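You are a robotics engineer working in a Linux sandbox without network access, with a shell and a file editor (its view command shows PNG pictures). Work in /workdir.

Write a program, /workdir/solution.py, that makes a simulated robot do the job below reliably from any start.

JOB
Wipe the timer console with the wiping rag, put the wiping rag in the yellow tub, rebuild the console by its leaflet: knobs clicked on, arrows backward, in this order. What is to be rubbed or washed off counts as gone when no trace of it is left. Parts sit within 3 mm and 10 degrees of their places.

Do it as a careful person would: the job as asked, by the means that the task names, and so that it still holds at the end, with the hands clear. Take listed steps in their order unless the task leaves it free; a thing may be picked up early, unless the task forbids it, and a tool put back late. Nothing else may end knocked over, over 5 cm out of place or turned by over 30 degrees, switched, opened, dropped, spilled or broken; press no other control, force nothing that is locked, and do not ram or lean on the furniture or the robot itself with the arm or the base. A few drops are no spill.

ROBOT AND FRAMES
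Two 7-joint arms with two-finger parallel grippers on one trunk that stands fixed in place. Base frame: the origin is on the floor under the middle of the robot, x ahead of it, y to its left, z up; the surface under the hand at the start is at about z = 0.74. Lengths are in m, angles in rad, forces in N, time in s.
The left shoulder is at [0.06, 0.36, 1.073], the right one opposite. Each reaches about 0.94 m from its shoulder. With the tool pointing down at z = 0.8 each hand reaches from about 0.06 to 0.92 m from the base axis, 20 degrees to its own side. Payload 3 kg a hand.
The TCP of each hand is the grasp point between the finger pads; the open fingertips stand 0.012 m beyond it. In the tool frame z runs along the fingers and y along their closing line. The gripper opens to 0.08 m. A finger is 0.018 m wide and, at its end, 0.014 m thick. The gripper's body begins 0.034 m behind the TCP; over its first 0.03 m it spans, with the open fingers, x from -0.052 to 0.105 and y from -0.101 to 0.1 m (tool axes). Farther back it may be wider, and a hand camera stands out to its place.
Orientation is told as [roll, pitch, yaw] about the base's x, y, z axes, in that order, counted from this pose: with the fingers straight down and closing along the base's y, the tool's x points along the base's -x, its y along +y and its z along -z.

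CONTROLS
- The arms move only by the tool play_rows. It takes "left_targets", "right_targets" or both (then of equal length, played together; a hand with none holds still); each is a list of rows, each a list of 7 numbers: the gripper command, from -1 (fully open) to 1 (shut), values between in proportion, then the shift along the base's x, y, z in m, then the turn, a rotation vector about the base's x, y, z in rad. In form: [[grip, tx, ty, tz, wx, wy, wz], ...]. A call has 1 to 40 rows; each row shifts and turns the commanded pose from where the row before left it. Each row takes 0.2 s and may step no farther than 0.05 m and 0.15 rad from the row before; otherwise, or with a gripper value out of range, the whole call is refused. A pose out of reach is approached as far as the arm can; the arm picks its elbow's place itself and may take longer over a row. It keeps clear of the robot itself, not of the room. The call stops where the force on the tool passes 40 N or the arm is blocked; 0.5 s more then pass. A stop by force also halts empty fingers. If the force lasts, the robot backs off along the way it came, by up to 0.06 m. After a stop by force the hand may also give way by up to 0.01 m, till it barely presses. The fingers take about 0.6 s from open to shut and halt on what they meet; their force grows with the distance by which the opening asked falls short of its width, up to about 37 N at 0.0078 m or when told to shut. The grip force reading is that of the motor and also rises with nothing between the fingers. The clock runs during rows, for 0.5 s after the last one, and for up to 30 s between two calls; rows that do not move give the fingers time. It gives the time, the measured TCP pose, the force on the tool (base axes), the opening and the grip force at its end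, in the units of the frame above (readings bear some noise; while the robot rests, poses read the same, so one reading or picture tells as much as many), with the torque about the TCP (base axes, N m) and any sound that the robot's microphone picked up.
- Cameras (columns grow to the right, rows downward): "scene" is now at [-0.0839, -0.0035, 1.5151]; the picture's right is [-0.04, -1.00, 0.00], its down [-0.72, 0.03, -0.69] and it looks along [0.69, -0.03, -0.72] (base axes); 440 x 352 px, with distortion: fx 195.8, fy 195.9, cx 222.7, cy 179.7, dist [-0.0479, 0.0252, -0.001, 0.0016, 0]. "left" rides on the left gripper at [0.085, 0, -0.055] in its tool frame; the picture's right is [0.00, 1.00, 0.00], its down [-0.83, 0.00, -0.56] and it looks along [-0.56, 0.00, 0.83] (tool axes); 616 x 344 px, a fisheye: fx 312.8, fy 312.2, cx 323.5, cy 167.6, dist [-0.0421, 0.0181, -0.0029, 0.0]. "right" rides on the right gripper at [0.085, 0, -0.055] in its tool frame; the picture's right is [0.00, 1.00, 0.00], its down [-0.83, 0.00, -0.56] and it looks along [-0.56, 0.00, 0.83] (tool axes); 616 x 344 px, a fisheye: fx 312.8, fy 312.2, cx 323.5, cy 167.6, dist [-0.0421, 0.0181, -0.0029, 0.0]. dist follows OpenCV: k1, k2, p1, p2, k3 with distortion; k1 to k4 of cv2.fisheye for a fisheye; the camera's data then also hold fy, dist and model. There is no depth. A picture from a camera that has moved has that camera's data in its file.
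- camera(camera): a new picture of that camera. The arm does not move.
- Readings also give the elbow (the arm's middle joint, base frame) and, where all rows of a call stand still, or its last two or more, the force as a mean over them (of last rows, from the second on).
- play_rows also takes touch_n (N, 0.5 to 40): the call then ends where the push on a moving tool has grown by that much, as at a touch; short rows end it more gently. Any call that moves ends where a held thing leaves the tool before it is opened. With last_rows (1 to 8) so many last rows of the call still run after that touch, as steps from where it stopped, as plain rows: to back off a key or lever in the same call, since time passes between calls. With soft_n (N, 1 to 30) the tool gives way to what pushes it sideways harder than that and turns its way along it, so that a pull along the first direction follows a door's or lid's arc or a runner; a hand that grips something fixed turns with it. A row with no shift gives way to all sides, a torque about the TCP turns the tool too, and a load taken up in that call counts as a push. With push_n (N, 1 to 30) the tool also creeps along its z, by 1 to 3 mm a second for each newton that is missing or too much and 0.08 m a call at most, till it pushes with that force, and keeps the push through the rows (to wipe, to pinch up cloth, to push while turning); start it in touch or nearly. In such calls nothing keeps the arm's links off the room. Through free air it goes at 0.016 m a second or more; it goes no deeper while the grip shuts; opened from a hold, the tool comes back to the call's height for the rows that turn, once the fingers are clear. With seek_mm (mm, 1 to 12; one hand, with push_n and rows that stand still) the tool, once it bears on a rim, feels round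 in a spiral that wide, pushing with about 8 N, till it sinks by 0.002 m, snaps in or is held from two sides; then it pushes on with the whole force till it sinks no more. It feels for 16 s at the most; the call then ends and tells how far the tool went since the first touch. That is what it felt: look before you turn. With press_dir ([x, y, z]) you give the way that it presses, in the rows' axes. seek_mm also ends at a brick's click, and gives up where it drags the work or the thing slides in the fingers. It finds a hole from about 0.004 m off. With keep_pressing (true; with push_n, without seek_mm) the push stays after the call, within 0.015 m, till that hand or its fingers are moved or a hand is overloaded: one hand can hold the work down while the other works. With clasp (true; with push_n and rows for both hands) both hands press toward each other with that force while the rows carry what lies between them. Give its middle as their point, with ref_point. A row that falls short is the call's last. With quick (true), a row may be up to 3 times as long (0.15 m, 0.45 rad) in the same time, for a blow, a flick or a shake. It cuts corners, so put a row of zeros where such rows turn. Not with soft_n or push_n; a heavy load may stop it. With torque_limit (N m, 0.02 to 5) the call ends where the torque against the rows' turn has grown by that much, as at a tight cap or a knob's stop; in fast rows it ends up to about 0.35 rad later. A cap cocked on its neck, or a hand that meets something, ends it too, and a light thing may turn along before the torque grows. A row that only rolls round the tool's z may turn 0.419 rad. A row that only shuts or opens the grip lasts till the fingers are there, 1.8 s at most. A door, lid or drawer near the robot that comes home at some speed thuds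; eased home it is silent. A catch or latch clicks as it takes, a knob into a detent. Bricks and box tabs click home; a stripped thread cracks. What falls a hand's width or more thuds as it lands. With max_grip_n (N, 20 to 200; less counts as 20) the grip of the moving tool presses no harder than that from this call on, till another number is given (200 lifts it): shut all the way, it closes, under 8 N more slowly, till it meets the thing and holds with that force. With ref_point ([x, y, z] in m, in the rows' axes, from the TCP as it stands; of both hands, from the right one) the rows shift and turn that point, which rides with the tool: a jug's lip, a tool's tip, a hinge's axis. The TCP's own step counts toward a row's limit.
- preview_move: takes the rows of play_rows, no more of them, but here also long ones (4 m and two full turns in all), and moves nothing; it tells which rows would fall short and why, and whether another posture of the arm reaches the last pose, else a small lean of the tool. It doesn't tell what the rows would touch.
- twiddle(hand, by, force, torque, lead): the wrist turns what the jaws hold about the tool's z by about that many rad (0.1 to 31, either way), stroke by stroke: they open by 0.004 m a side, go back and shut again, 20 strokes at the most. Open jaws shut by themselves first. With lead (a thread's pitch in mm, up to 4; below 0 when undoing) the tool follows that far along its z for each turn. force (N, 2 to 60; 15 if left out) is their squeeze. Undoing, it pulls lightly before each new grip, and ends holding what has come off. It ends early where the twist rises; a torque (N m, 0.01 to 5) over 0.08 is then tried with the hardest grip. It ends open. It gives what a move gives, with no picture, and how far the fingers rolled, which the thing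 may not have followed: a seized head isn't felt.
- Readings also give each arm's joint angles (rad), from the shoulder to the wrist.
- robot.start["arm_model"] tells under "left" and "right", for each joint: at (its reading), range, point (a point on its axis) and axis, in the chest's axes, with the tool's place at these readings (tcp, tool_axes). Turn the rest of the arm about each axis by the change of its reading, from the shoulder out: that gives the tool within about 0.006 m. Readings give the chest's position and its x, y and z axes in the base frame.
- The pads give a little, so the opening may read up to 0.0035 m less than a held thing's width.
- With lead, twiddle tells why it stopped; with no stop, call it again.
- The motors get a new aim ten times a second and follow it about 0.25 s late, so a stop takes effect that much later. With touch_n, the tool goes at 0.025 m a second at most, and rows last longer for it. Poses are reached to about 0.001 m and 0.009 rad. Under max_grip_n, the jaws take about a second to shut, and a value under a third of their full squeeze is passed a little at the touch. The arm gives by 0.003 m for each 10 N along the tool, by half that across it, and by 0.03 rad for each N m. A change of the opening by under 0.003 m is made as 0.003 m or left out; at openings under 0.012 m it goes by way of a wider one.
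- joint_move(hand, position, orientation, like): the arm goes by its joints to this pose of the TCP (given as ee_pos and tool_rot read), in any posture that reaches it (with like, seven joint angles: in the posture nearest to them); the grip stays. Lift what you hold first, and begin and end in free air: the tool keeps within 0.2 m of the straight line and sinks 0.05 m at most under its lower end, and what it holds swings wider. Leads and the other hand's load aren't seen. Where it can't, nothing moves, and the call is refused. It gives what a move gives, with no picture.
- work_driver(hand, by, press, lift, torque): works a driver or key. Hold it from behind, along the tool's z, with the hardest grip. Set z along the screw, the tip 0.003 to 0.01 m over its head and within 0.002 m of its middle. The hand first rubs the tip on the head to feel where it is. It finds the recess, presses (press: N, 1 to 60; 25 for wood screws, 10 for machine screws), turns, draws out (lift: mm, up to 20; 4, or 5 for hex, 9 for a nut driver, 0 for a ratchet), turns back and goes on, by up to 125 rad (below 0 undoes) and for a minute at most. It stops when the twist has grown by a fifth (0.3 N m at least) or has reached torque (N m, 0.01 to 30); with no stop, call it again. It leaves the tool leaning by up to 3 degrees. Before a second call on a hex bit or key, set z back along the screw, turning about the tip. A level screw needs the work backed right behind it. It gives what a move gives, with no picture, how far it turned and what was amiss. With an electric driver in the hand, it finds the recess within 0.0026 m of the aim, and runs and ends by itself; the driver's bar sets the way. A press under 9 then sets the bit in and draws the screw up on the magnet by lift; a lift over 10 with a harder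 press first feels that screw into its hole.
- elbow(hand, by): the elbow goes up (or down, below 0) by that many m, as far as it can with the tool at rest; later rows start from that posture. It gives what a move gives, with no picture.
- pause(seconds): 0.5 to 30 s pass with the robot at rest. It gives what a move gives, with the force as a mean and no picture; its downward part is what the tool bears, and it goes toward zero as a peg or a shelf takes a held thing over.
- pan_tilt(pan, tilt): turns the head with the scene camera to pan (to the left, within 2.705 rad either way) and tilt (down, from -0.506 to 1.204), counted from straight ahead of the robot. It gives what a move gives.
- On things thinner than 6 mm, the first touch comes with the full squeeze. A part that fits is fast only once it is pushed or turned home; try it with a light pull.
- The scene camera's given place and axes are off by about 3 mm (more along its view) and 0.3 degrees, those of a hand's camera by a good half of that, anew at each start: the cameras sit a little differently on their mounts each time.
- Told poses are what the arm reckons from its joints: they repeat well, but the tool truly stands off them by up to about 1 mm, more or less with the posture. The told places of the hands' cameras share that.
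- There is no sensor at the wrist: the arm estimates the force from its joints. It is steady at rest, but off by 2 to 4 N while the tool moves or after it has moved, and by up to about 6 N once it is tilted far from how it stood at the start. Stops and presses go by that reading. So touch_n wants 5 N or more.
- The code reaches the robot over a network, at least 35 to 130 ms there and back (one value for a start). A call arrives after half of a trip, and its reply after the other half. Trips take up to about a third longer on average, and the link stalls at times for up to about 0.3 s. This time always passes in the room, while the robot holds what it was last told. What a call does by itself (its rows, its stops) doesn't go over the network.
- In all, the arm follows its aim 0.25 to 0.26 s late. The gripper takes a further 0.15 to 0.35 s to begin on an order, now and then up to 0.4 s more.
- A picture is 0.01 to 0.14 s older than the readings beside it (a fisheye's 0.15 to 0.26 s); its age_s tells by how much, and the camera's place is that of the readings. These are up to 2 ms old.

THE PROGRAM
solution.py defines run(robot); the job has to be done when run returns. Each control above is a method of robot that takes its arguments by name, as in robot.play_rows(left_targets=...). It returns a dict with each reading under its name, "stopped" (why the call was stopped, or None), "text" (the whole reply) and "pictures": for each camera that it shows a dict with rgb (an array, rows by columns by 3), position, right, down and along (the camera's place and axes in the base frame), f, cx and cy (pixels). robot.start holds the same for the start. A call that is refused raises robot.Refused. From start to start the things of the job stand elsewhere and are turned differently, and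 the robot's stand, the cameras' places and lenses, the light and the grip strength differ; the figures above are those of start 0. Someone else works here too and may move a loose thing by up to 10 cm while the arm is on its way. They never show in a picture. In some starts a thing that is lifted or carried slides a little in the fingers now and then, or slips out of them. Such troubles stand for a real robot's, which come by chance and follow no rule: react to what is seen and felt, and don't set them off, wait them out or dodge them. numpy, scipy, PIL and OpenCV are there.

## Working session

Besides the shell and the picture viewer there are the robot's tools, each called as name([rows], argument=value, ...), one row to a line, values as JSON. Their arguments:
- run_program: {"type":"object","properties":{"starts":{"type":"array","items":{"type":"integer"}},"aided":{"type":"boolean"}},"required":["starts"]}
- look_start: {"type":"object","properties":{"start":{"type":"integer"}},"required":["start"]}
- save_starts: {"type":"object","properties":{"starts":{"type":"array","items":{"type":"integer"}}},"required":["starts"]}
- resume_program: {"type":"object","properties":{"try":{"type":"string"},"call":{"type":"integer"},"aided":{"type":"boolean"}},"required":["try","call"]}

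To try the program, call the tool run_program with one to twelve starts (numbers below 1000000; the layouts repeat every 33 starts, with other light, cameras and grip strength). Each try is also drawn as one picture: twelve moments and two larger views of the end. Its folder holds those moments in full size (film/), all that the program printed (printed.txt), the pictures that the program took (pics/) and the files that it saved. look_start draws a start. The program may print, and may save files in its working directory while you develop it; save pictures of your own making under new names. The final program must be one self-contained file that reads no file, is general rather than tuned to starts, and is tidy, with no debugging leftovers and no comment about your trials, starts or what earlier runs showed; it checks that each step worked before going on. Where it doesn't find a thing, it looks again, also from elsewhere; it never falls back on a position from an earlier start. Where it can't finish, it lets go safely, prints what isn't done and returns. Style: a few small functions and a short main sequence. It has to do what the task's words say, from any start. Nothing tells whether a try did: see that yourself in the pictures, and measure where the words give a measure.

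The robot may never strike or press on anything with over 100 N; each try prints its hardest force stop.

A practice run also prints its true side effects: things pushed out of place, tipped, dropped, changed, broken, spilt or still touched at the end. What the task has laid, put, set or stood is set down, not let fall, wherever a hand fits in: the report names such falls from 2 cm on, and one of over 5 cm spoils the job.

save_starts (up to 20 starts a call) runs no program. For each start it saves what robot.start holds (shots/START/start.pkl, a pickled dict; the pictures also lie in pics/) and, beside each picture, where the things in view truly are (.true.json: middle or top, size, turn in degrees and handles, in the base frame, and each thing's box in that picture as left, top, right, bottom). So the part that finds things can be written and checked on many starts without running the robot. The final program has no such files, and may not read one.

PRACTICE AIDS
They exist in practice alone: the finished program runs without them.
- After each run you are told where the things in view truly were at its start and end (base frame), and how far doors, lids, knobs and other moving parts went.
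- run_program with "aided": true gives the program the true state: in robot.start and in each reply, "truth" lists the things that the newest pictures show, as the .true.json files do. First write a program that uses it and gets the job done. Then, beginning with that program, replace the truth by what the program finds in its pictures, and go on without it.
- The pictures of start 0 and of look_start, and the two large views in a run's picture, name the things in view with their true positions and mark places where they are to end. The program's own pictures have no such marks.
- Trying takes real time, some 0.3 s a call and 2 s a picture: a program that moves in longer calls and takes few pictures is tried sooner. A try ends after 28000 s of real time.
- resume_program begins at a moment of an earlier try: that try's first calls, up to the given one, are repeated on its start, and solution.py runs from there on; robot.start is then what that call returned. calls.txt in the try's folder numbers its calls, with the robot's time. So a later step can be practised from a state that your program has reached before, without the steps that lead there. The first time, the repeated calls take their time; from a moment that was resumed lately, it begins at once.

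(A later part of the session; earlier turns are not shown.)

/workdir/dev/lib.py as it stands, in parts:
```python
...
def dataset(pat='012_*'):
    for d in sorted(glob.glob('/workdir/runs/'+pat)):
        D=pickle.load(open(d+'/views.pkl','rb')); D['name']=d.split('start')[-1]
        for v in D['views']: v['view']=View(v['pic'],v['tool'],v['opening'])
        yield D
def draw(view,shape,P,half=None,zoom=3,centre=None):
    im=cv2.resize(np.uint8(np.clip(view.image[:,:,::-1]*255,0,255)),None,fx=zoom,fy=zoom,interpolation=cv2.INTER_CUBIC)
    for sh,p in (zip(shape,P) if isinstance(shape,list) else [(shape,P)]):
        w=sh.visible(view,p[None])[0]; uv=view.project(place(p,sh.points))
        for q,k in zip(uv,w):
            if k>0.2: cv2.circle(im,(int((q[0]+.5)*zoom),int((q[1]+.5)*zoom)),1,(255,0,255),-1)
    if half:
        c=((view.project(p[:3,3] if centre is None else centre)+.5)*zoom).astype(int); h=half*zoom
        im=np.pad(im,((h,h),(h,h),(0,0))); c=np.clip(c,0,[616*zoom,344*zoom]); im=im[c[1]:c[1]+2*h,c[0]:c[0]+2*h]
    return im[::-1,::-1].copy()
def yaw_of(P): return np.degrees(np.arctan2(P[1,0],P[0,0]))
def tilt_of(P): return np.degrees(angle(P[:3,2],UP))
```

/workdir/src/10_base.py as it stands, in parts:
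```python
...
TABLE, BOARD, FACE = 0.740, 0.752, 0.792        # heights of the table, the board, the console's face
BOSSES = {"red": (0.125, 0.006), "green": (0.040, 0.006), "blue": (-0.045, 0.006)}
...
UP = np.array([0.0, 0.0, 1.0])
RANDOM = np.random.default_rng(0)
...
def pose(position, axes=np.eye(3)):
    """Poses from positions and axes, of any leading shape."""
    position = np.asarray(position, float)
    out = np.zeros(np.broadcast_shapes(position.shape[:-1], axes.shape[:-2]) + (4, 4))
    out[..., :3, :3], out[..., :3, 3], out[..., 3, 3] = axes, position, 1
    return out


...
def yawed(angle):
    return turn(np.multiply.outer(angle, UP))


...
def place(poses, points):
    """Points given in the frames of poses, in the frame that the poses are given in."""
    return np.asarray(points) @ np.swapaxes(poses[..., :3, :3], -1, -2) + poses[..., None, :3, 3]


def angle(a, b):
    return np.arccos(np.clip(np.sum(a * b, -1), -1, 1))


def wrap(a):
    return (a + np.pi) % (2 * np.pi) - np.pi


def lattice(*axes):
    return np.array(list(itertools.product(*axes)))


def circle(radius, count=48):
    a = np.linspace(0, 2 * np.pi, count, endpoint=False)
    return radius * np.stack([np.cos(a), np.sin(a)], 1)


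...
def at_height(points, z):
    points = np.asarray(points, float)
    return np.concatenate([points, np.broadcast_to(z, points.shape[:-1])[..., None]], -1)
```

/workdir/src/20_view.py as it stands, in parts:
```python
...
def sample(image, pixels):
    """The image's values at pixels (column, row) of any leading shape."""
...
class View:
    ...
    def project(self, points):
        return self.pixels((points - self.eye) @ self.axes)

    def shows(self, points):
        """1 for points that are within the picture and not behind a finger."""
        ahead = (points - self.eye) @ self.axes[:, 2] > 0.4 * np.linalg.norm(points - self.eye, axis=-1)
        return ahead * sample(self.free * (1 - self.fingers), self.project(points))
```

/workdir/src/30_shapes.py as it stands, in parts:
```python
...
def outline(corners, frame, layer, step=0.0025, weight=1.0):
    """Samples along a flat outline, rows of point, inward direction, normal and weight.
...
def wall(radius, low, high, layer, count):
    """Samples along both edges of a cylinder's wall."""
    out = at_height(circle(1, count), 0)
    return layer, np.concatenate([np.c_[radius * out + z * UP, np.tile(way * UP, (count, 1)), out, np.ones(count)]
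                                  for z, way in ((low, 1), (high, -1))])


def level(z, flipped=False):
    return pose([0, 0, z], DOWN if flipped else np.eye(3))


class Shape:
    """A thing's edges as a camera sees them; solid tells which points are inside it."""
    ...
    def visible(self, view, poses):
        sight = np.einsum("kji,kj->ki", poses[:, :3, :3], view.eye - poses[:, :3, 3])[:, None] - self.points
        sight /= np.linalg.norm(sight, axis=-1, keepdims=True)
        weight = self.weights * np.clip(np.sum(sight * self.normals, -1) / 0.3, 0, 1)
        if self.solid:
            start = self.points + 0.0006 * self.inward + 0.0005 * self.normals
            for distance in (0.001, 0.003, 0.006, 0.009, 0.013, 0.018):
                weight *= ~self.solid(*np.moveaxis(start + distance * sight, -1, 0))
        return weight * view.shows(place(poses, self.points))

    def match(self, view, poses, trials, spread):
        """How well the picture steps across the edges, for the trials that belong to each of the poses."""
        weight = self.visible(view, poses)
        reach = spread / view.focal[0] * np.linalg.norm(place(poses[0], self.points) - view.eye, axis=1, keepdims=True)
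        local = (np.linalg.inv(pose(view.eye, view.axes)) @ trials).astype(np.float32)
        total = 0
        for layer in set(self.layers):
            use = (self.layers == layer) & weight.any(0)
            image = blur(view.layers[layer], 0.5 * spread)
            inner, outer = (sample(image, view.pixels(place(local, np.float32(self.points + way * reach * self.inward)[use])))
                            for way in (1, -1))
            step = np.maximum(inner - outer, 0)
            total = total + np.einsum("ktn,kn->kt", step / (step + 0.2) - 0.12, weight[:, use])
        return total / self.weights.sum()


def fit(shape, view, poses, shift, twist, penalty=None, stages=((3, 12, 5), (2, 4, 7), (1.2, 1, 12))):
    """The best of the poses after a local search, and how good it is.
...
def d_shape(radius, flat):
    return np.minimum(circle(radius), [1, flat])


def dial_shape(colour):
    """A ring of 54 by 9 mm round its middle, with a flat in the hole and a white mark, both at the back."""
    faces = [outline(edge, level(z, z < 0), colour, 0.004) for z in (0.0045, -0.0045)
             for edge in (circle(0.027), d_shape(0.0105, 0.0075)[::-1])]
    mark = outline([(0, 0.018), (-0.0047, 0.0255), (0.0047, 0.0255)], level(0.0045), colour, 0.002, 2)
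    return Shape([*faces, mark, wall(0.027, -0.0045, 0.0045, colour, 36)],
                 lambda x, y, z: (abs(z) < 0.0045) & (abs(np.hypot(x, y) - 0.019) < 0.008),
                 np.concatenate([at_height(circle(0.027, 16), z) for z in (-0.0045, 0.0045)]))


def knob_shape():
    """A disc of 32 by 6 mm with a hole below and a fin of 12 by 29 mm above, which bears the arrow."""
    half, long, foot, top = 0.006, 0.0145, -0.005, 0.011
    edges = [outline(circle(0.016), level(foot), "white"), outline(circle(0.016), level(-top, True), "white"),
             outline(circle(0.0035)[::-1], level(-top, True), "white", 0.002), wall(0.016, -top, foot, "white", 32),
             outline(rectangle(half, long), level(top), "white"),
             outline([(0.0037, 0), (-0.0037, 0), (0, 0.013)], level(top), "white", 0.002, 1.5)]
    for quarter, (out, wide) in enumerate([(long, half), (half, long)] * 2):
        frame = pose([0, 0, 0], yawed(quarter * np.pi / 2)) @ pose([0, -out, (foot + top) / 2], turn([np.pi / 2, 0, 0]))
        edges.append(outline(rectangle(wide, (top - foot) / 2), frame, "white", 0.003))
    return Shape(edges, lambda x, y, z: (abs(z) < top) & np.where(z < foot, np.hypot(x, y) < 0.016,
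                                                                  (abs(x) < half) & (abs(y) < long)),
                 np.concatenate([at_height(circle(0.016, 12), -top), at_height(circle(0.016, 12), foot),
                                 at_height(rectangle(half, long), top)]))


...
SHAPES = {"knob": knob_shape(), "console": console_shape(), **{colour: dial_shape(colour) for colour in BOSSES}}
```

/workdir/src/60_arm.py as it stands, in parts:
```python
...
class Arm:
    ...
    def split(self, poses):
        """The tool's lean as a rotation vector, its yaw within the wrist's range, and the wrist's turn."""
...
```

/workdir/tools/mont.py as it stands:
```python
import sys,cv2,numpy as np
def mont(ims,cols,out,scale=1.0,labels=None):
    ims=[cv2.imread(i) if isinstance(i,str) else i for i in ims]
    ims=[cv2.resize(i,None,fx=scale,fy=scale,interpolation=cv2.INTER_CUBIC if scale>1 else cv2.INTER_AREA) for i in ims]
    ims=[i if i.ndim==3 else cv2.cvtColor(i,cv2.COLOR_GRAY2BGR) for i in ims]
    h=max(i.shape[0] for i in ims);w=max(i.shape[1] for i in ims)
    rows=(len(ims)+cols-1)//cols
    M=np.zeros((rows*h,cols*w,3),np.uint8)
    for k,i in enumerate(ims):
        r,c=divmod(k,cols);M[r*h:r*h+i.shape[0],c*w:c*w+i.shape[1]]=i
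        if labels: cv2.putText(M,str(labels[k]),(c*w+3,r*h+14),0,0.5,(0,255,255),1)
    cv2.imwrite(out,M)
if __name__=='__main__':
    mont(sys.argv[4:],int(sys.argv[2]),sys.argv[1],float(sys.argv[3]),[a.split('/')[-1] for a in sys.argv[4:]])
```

View /workdir/v/p.png

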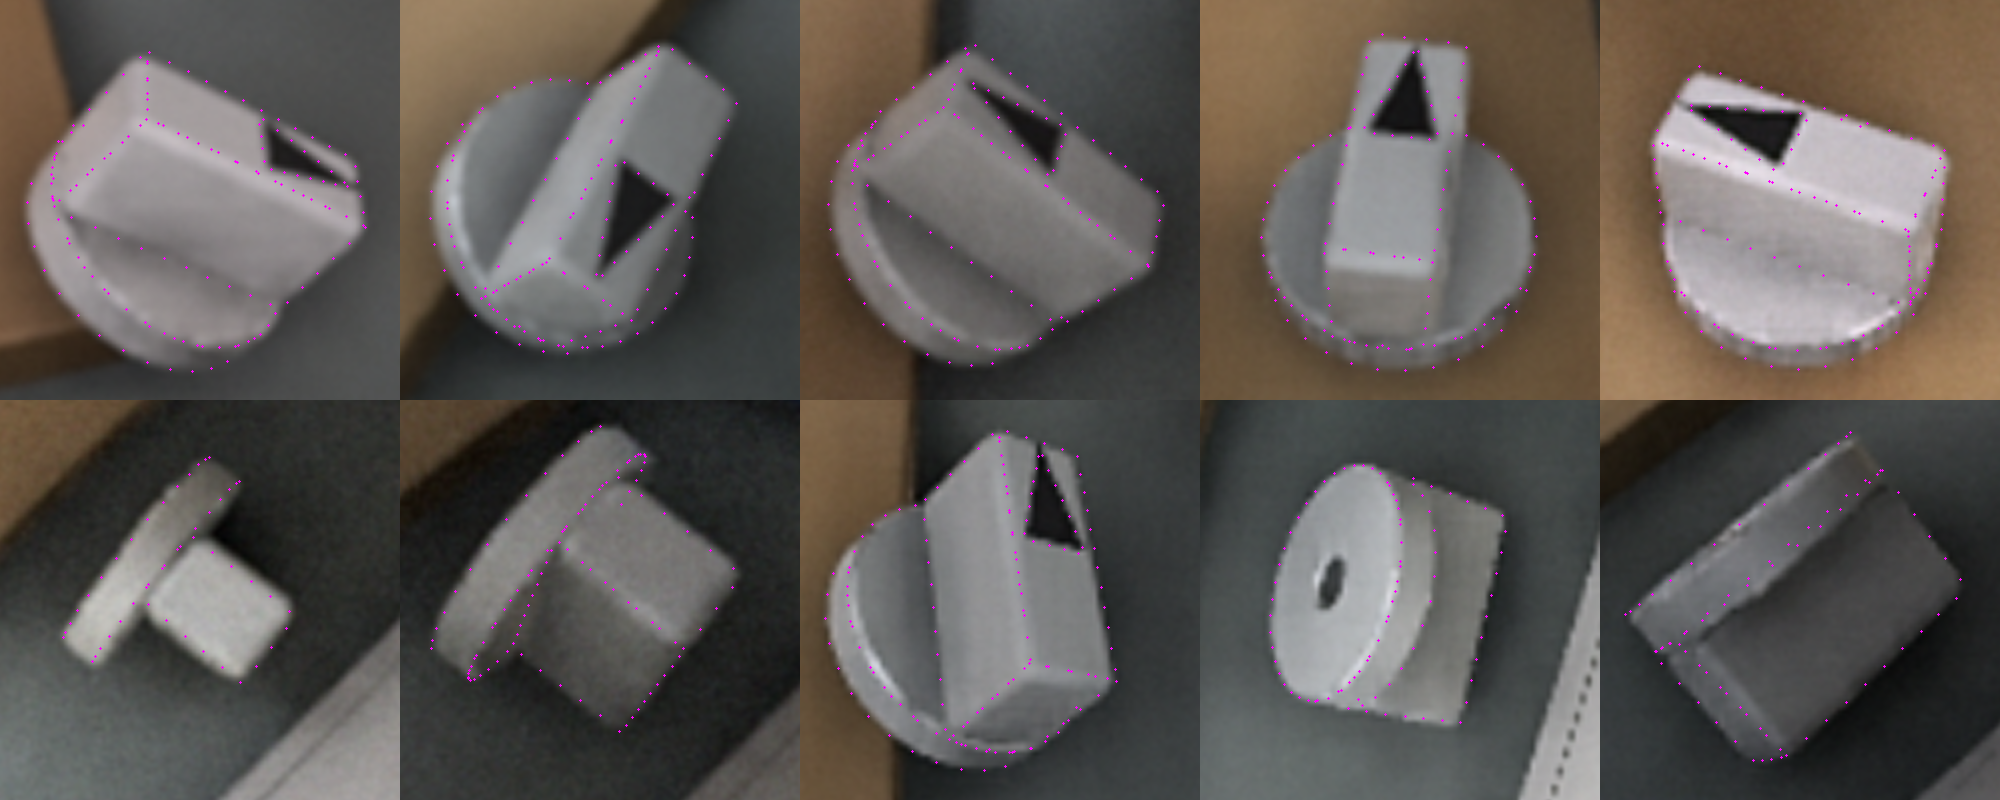

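```bash
cd /workdir; python3 - <<'E'
s=open('src/30_shapes.py').read()
s=s.replace('''"""A disc of 32 by 6 mm with a hole below and a fin of 12 by 29 mm above, which bears the arrow."""
    half, long, foot, top = 0.006, 0.0145, -0.005, 0.011''','''"""A disc of 32 mm with a hole below and a fin of 12 by 30 mm above, which bears the arrow."""
    half, long, foot, top = 0.0056, 0.0148, -0.0055, 0.011''')
s=s.replace("circle(0.0035)[::-1]","circle(0.0033)[::-1]").replace("[(0.0037, 0), (-0.0037, 0), (0, 0.013)]","[(0.004, 0.0003), (-0.004, 0.0003), (0, 0.0134)]")
s=s.replace('''        return weight * view.shows(place(poses, self.points))
''','''        return weight / weight.sum(1, keepdims=True) * view.shows(place(poses, self.points))
''').replace("        return total / self.weights.sum()\n","        return total\n")
open('src/30_shapes.py','w').write(s)
s=open('dev/lib.py').read().replace("if k>0.2:","if k>0.2*w.max()/2:"); open('dev/lib.py','w').write(s)
E
cat > dev/t1.py <<'E'
from lib import *
ims=[];lab=[]
def attitudes(tilts,spins,headings=20):
    a=np.radians(lattice(np.arange(0,360,360/headings),tilts,spins)); return Rotation.from_euler('ZYZ',a).as_matrix()
STAND=np.concatenate([attitudes([0],[0],36),attitudes([18,34],range(0,360,15),10)])
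LIE=np.concatenate([attitudes([92],[90,270],36),attitudes([122],[0,180],36),attitudes([180],[0],36),attitudes([75,105,150],range(0,360,45),16)])
print(len(STAND),len(LIE))
for D in dataset():
    for i,v in enumerate(D['views']):
        if v['tag']=='survey' or sys.argv[1] not in v['tag'][0]: continue
        c=np.array(v['tag'][1]); tr=[t for t in v['truth'] if t['name']==v['tag'][0] and np.linalg.norm(np.array(t['centre'])-c)<0.005]
        if not tr: continue
        tr=tr[0]; sh=SHAPES['knob' if 'knob' in tr['name'] else tr['name'].split()[0]]
        t0=time.time(); c0=c+RANDOM.normal(size=3)*0.002
        pen=lambda T: 0.01*(np.maximum(abs(T[...,2,3]-c[2])-0.002,0)/0.002)**2
        res=[fit(sh,v['view'],pose(c0,ax),0.003,0.1,pen,((5,30,3),(3,8,5),(2,3,6),(1.2,1,12))) for ax in (STAND,LIE)]
        P,q=max(res,key=lambda r:r[1])
        if abs(wrap(np.radians(yaw_of(P)-tr['yaw'])))>0.07 or abs(tilt_of(P)-tr['tilt'])>4 or abs(res[0][1]-res[1][1])<0.08 or sys.argv[1]=='dial':
            print(D['name'],i,'err',np.round((P[:3,3]-c)*1000,1),'yaw %.0f/%.0f tilt %.0f/%.0f q %.3f %.3f t %.1f'%(yaw_of(P),tr['yaw'],tilt_of(P),tr['tilt'],res[0][1],res[1][1],time.time()-t0))
        ims.append(draw(v['view'],sh,P,55 if 'knob' in tr['name'] else 70,2)); lab.append(f"{D['name']}.{i}")
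mont(ims,9 if sys.argv[1]=='knob' else 6,'/workdir/v/p.png',1,lab)
E
cd dev; python3 t1.py knob; python3 t1.py dial
```

```text
516 564
38 6 err [1.8 0.5 0.3] yaw -100/-103 tilt 39/36 q 0.194 0.192 t 1.2
38 9 err [2.1 0.7 2. ] yaw -173/-173 tilt 34/33 q 0.294 0.237 t 0.9
39 8 err [-1.2  2.  -1.8] yaw 71/77 tilt 37/39 q 0.219 0.169 t 0.9
62 5 err [1.7 0.2 2.4] yaw -81/-76 tilt 33/37 q 0.326 0.221 t 1.4
62 11 err [0.4 0.7 1.2] yaw 98/-83 tilt 92/92 q 0.129 0.294 t 1.3
64 8 err [-1.  -0.3  2.4] yaw -161/47 tilt 146/0 q 0.122 0.162 t 1.3
66 8 err [ 1.6 -2.   2. ] yaw 9/9 tilt 27/33 q 0.241 0.202 t 1.1
66 11 err [-5.  -2.   1.1] yaw -118/-178 tilt 143/122 q 0.107 0.144 t 0.6
516 564
38 11 err [ 2.   0.6 -0.2] yaw 127/-55 tilt 176/0 q 0.555 0.592 t 0.4
38 12 err [0.7 2.1 0.7] yaw -141/37 tilt 172/0 q 0.478 0.498 t 0.3
38 13 err [0.4 2.4 0.8] yaw -6/178 tilt 176/0 q 0.441 0.492 t 0.3
39 9 err [-1.2 -0.2 -2.4] yaw -157/20 tilt 171/0 q 0.464 0.473 t 0.5
39 12 err [-0.8  0.8 -2.1] yaw 66/-115 tilt 177/0 q 0.543 0.578 t 0.5
39 13 err [-1.3  0.1 -1.4] yaw 108/-70 tilt 178/0 q 0.490 0.512 t 0.6
50 9 err [ 0.7 -1.6 -1.9] yaw 157/-21 tilt 172/0 q 0.503 0.510 t 0.3
50 12 err [ 1.1  0.  -2.1] yaw -176/2 tilt 174/0 q 0.557 0.604 t 0.3
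50 13 err [ 1.5  0.4 -2.1] yaw -48/131 tilt 170/7 q 0.488 0.512 t 0.3
54 9 err [-1.8  0.4 -0.8] yaw 8/-173 tilt 177/0 q 0.482 0.491 t 0.4
54 12 err [-0.2 -1.3  0.1] yaw 11/11 tilt 23/24 q 0.465 0.447 t 0.6
54 13 err [ 1.  -1.  -0.6] yaw -144/-144 tilt 16/19 q 0.410 0.388 t 0.6
58 9 err [ 1.9 -1.1 -2.3] yaw -58/119 tilt 175/0 q 0.519 0.531 t 0.9
58 12 err [ 2.6  0.9 -1.9] yaw 129/-55 tilt 176/0 q 0.566 0.609 t 0.5
58 13 err [ 2.4  2.2 -1.4] yaw -163/16 tilt 174/0 q 0.518 0.532 t 0.4
62 9 err [ 1.8  1.  -0.4] yaw 160/-24 tilt 172/0 q 0.482 0.486 t 0.4
62 12 err [ 0.6  1.8 -0.7] yaw -4/-5 tilt 20/22 q 0.460 0.450 t 0.5
62 13 err [-0.   1.9 -0.5] yaw -72/110 tilt 174/0 q 0.482 0.519 t 0.4
64 9 err [ 1.6  3.7 -1.8] yaw 153/-28 tilt 176/0 q 0.335 0.519 t 0.9
64 12 err [ 0.7  5.  -1.6] yaw -86/95 tilt 174/0 q 0.552 0.604 t 0.5
64 13 err [ 0.1  3.  -1.1] yaw 113/-65 tilt 176/0 q 0.502 0.521 t 0.5
66 9 err [ 0.5 -2.4  0.5] yaw -90/89 tilt 175/0 q 0.508 0.522 t 0.5
66 12 err [2.1 0.5 0.2] yaw -155/26 tilt 173/0 q 0.496 0.533 t 0.5
66 13 err [ 2.2 -0.1  0.7] yaw -171/10 tilt 175/0 q 0.574 0.606 t 0.4
```

View /workdir/v/p.png

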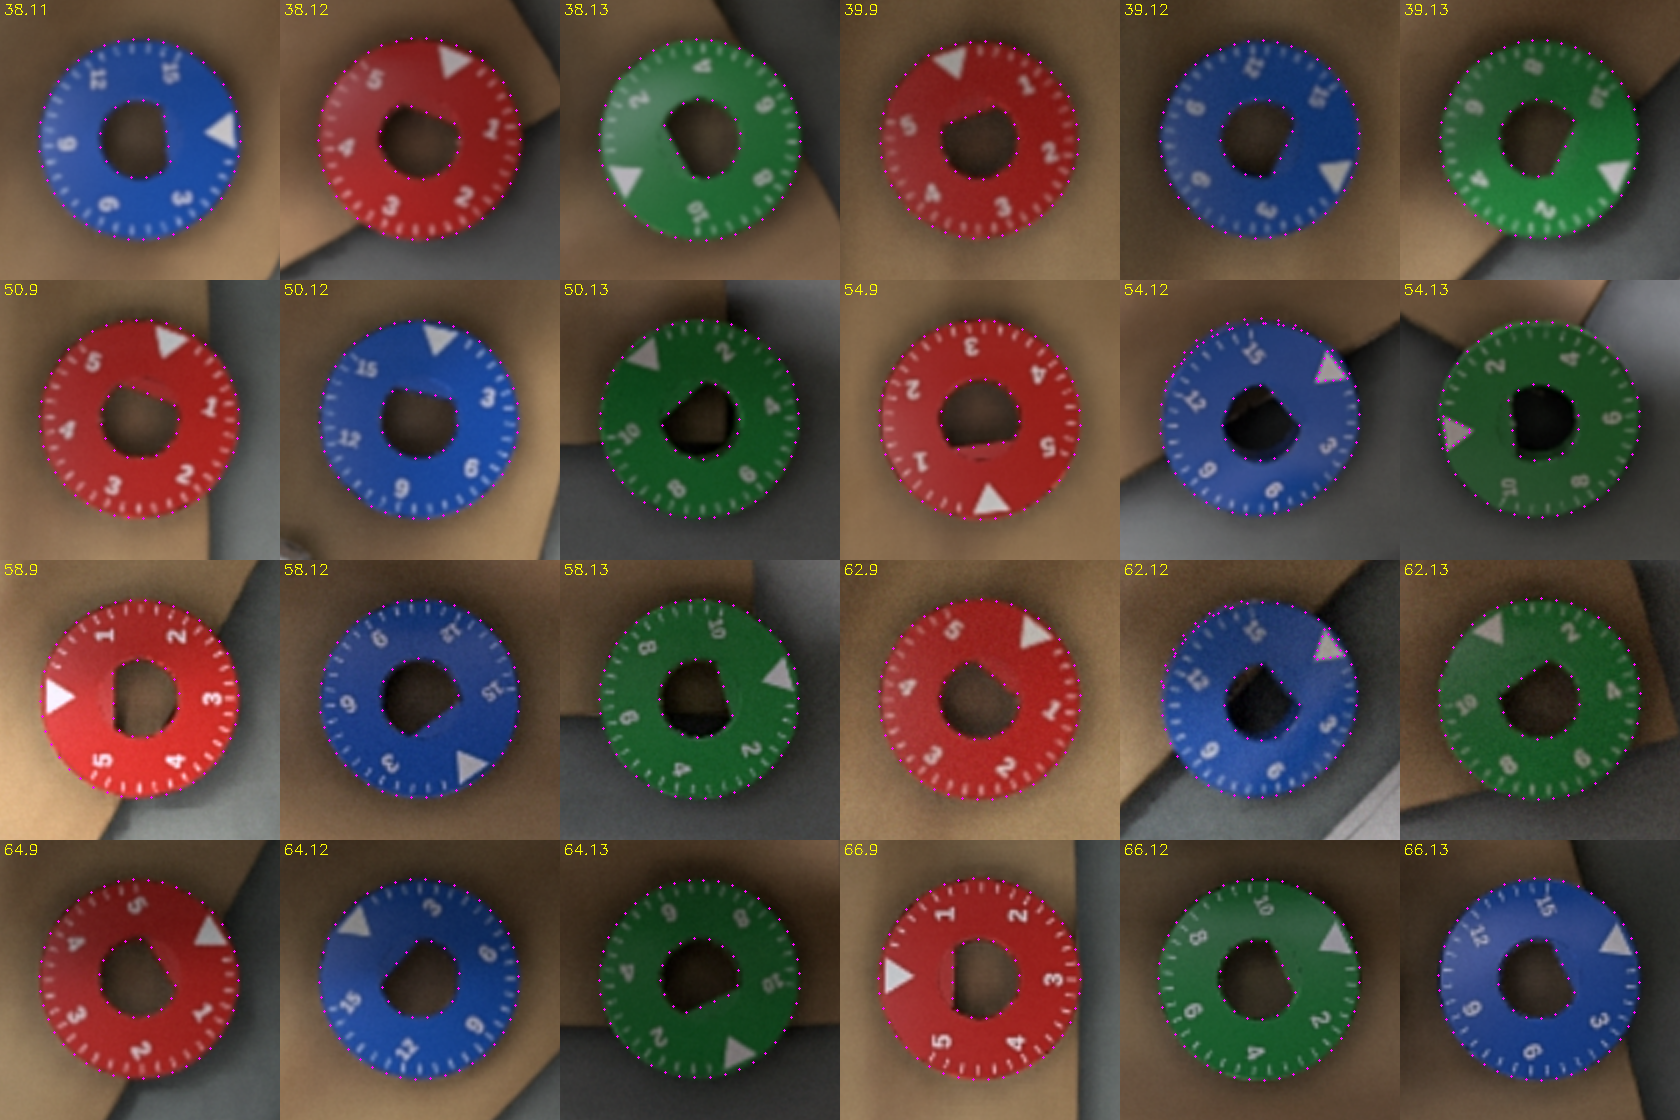

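```bash
cd /workdir; python3 - <<'E'
s=open('src/30_shapes.py').read()
s=s.replace("return weight / weight.sum(1, keepdims=True) * view.shows(place(poses, self.points))","return weight / self.weights.sum() * view.shows(place(poses, self.points))")
open('src/30_shapes.py','w').write(s)
E
cat > dev/t2.py <<'E'
from lib import *
def dial(colour,R=.027,r=.0105,flat=.0075,m0=.018,m1=.0255,mw=.0047):
    faces = [outline(edge, level(z, z < 0), colour, st) for z in (0.0045, -0.0045)
             for edge,st in ((circle(R),.004*R/.027), (d_shape(r, flat)[::-1],.004*r/.0105))]
    mark = outline([(0, m0), (-mw, m1), (mw, m1)], level(0.0045), colour, (2*mw+2*np.hypot(mw,m1-m0))/14, 2)
    return Shape([*faces, mark, wall(R, -0.0045, 0.0045, colour, 36)],lambda x, y, z: (abs(z) < 0.0045) & (abs(np.hypot(x, y) - 0.019) < 0.008))
cases=[]
for D in dataset():
    for i,v in enumerate(D['views']):
        if v['tag']=='survey' or 'dial' not in v['tag'][0]: continue
        c=np.array(v['tag'][1]); tr=[t for t in v['truth'] if t['name']==v['tag'][0]][0]
        if tr['tilt']>1: continue
        col=tr['name'].split()[0]
        P,q=fit(SHAPES[col],v['view'],pose(c,yawed(np.radians(tr['yaw']))),0.002,(0,0,0.03))
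        cases.append((v['view'],P,col,c,tr['yaw']))
par=dict(r=.0105,flat=.0075,m0=.018,m1=.0255,mw=.0047)
def total(par):
    sh={c:dial(c,**par) for c in BOSSES}; return np.mean([sh[c].match(v,P[None],P[None,None],1.2)[0,0] for v,P,c,*_ in cases])
for it in range(3):
    for k in par:
        ds=np.linspace(-.0008,.0008,9); s=[total({**par,k:par[k]+d}) for d in ds]
        par[k]+=ds[np.argmax(np.convolve(np.pad(s,1,'edge'),[1,2,1],'valid'))]
    cases=[(v,fit(dial(c,**par),v,P,0.0007,(0,0,0.02),None,((1.2,1,10),))[0],c,*r) for v,P,c,*r in cases]
    print({k:round(float(x)*1000,1) for k,x in par.items()},total(par))
print('z err',np.round([1000*(P[2,3]-0.7565) for v,P,*_ in cases],1)); print('yaw err',np.round([np.degrees(wrap(np.radians(yaw_of(P)-y))) for v,P,c,_,y in cases],1))
# console
cs=[]
for D in dataset():
    t=[t for t in D['truth'] if t['name']=='timer console'][0]
    for i in (2,3,4):
        v=D['views'][i]['view']; C=pose([*t['centre'][:2],FACE],yawed(np.radians(t['yaw'])))
        P,q=fit(SHAPES['console'],v,C,0.003,(0.02,0.01,0.01),None,((3,1,6),(1.2,1,20)))
        print(D['name'],i,np.round((P[:3,3]-C[:3,3])*1000,1),round(yaw_of(P)-t['yaw'],2),np.round(np.degrees(P[:2,2]),1),round(q,3))
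E
cd dev; python3 t2.py
```

```text
{'r': 10.5, 'flat': 7.1, 'm0': 17.6, 'm1': 25.1, 'mw': 4.7} 0.20593143600142666
{'r': 10.5, 'flat': 6.9, 'm0': 17.4, 'm1': 24.9, 'mw': 4.7} 0.20647129281941384
{'r': 10.5, 'flat': 6.7, 'm0': 17.4, 'm1': 24.9, 'mw': 4.7} 0.2064935127204215
z err [-0.6  0.4 -0.5 -3.3 -3.1 -2.2 -2.5 -2.4 -1.8 -3.3 -2.9 -2.  -0.7 -0.7
 -2.  -2.1 -2.2 -0.2 -0.2  0.3]
yaw err [-0.  -0.   0.1 -0.5  0.  -0.3  0.5 -0.5 -0.3 -0.1  0.2 -0.4  0.2 -0.3
 -0.1 -0.4  0.3 -0.5  0.1  0.1]
38 2 [-1.4 -1.9 -1.6] 0.46 [ 0.3 -0.5] 0.296
38 3 [ 0.5 -3.  -0.8] -0.04 [0.8 0.2] 0.348
38 4 [ 0.7 -2.  -1.3] 0.15 [-0.1 -0.3] 0.333
39 2 [ 0.9  0.8 -2.4] 0.07 [ 0.7 -0.7] 0.301
39 3 [ 2.1  0.9 -2.7] -0.06 [ 0.8 -0.4] 0.353
39 4 [ 1.8  2.  -2.7] -0.03 [-0.  -0.6] 0.343
50 2 [-0.2 -0.8 -3.9] 0.22 [0.7 0.3] 0.369
50 3 [-0.1  0.  -2.8] 0.15 [-0.1 -0.2] 0.178
50 4 [-0.7 -1.  -2.5] 0.38 [-0.1  0.1] 0.205
54 2 [-3.2 -0.2 -2.1] -0.05 [-3.8 -0.1] 0.377
54 3 [-1.2 -1.3 -0.1] -0.16 [-1.5  0.6] 0.141
54 4 [-1.7 -0.5 -2.9] -0.3 [-3.2  1.7] 0.179
58 2 [-0.9  2.  -7. ] 0.17 [ 1.  -0.2] 0.286
58 3 [-0.7  2.  -2.8] 0.17 [-0.8 -0.8] 0.297
58 4 [-1.1  2.  -1.3] 0.15 [1.6 0.2] 0.386
62 2 [-1.5 -2.1 -1.3] 0.76 [-0.2 -0.4] 0.27
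62 3 [ 0.8 -1.9 -2.2] 0.11 [2.7 0. ] 0.341
62 4 [ 0.6 -2.  -0.1] 0.24 [ 0.1 -0.1] 0.375
64 2 [-0.1 -3.5 -2. ] -0.11 [-1.2  0.1] 0.278
64 3 [ 0.7 -2.7 -2. ] 0.29 [0.1 0.1] 0.374
64 4 [ 0.8 -3.1 -0.4] -0.13 [-1.7 -0. ] 0.403
66 2 [-1.   1.  -0.2] 0.24 [ 0.  -0.6] 0.397
66 3 [-0.3  0.4  0.2] 0.28 [ 0.2 -0.3] 0.464
66 4 [-0.9  0.2  0.8] 0.19 [1.8 0.2] 0.403
```

```bash
cd /workdir; sed -i 's/d_shape(0.0105, 0.0075)/d_shape(0.0105, 0.007)/; s/\[(0, 0.018), (-0.0047, 0.0255), (0.0047, 0.0255)\]/[(0, 0.0175), (-0.0047, 0.025), (0.0047, 0.025)]/' src/30_shapes.py; cd dev; cat > t3.py <<'E'
from lib import *
from collections import defaultdict
S=defaultdict(list)
for D in dataset():
    T={t['name']:t for t in D['truth']}
    b=np.array(T['console parts board']['centre']); c=T['timer console']; C=pose([*c['centre'][:2],FACE],yawed(np.radians(c['yaw'])))
    g=lambda p,r:np.array(p)+at_height(lattice(np.linspace(-r,r,7),np.linspace(-r,r,7)),0)
    spots={'wood':g(b+[0.05,-0.1,0],0.02),'table':g([b[0]-0.25,b[1]-0.2,0.74],0.04),'table2':g([b[0]+0.16,b[1]+0.65,0.74],0.03),'floor':g([b[0]-0.3,b[1]+0.62,0.74],0.03),'face':place(C,g([0,0.01,0],0.015)),'dust':place(C,g([-0.15,0.03,0],0.01))}
    for n in ('wiping rag','yellow t-shirt','teal t-shirt'):
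        if n in T: spots[n]=g(T[n]['centre'],0.02)
    spots['tub']=g(T['yellow tub']['centre'],0.06)
    for n in BOSSES: spots[n]=np.array(T[n+' dial']['centre'])+at_height(circle(0.015,20),0.004); spots[n+' boss']=place(C,at_height(circle(0.006,20)+BOSSES[n],0.009))
    for v in D['views'][:5]:
        V=v['view']; hsv=cv2.cvtColor(V.image,cv2.COLOR_RGB2HSV)
        for n,p in spots.items():
            if V.shows(p).min()>0.5 and angle((V.eye-p[0])/np.linalg.norm(V.eye-p[0]),UP)<0.75:
                m=np.median(sample(V.image,V.project(p)),0); h=cv2.cvtColor(np.float32(m)[None,None],cv2.COLOR_RGB2HSV)[0,0]
                S[n].append([(h[0]+30)%360-30,h[1],h[2],h[2]/np.median(hsv[...,2])])
for n,a in S.items():
    a=np.array(a); print('%-15s'%n,len(a),*['%s %.2f %.2f %.2f |'%(k,*np.percentile(a[:,i],[0,50,100])) for i,k in enumerate(('h','s','v','rel'))])
E
python3 t3.py
```

```text
table2          12 h 46.40 126.29 156.97 | s 0.02 0.03 0.05 | v 0.23 0.29 0.41 | rel 0.55 0.63 0.87 |
wiping rag      16 h 211.30 214.08 215.52 | s 0.45 0.48 0.51 | v 0.20 0.26 0.32 | rel 0.41 0.57 0.68 |
yellow t-shirt  13 h 42.01 43.11 45.05 | s 0.60 0.62 0.66 | v 0.39 0.51 0.73 | rel 0.95 1.17 1.49 |
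tub             26 h 45.05 46.60 48.01 | s 0.64 0.78 0.87 | v 0.57 0.78 0.98 | rel 1.29 1.73 2.04 |
green           21 h 126.76 133.88 137.34 | s 0.44 0.67 0.75 | v 0.28 0.54 0.74 | rel 0.78 1.11 1.57 |
dust            27 h -12.68 17.53 28.79 | s 0.03 0.09 0.15 | v 0.24 0.40 0.66 | rel 0.53 0.92 1.29 |
red             22 h 0.49 1.85 3.04 | s 0.49 0.79 0.82 | v 0.39 0.59 0.93 | rel 0.93 1.42 1.93 |
blue            22 h 216.87 220.53 223.12 | s 0.57 0.75 0.84 | v 0.41 0.67 0.95 | rel 1.05 1.48 1.88 |
blue boss       27 h 215.68 222.05 229.28 | s 0.50 0.64 0.75 | v 0.27 0.54 0.74 | rel 0.57 1.10 1.51 |
wood            22 h 27.85 30.09 32.87 | s 0.40 0.43 0.45 | v 0.45 0.53 0.74 | rel 0.85 1.22 1.47 |
table           8 h 53.33 186.37 206.32 | s 0.01 0.01 0.06 | v 0.44 0.59 0.79 | rel 1.05 1.15 1.30 |
face            20 h 223.26 228.07 240.51 | s 0.10 0.35 0.50 | v 0.10 0.17 0.42 | rel 0.23 0.37 0.75 |
red boss        20 h -27.86 -1.24 0.59 | s 0.20 0.57 0.67 | v 0.37 0.50 0.69 | rel 0.90 1.09 1.41 |
green boss      21 h 131.34 136.13 149.21 | s 0.31 0.51 0.58 | v 0.25 0.37 0.53 | rel 0.52 0.90 1.14 |
teal t-shirt    9 h 185.78 187.02 187.42 | s 0.49 0.52 0.54 | v 0.31 0.37 0.48 | rel 0.71 0.81 0.89 |
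floor           3 h 22.55 24.30 24.98 | s 0.18 0.20 0.23 | v 0.36 0.41 0.43 | rel 0.81 0.91 0.94 |
```

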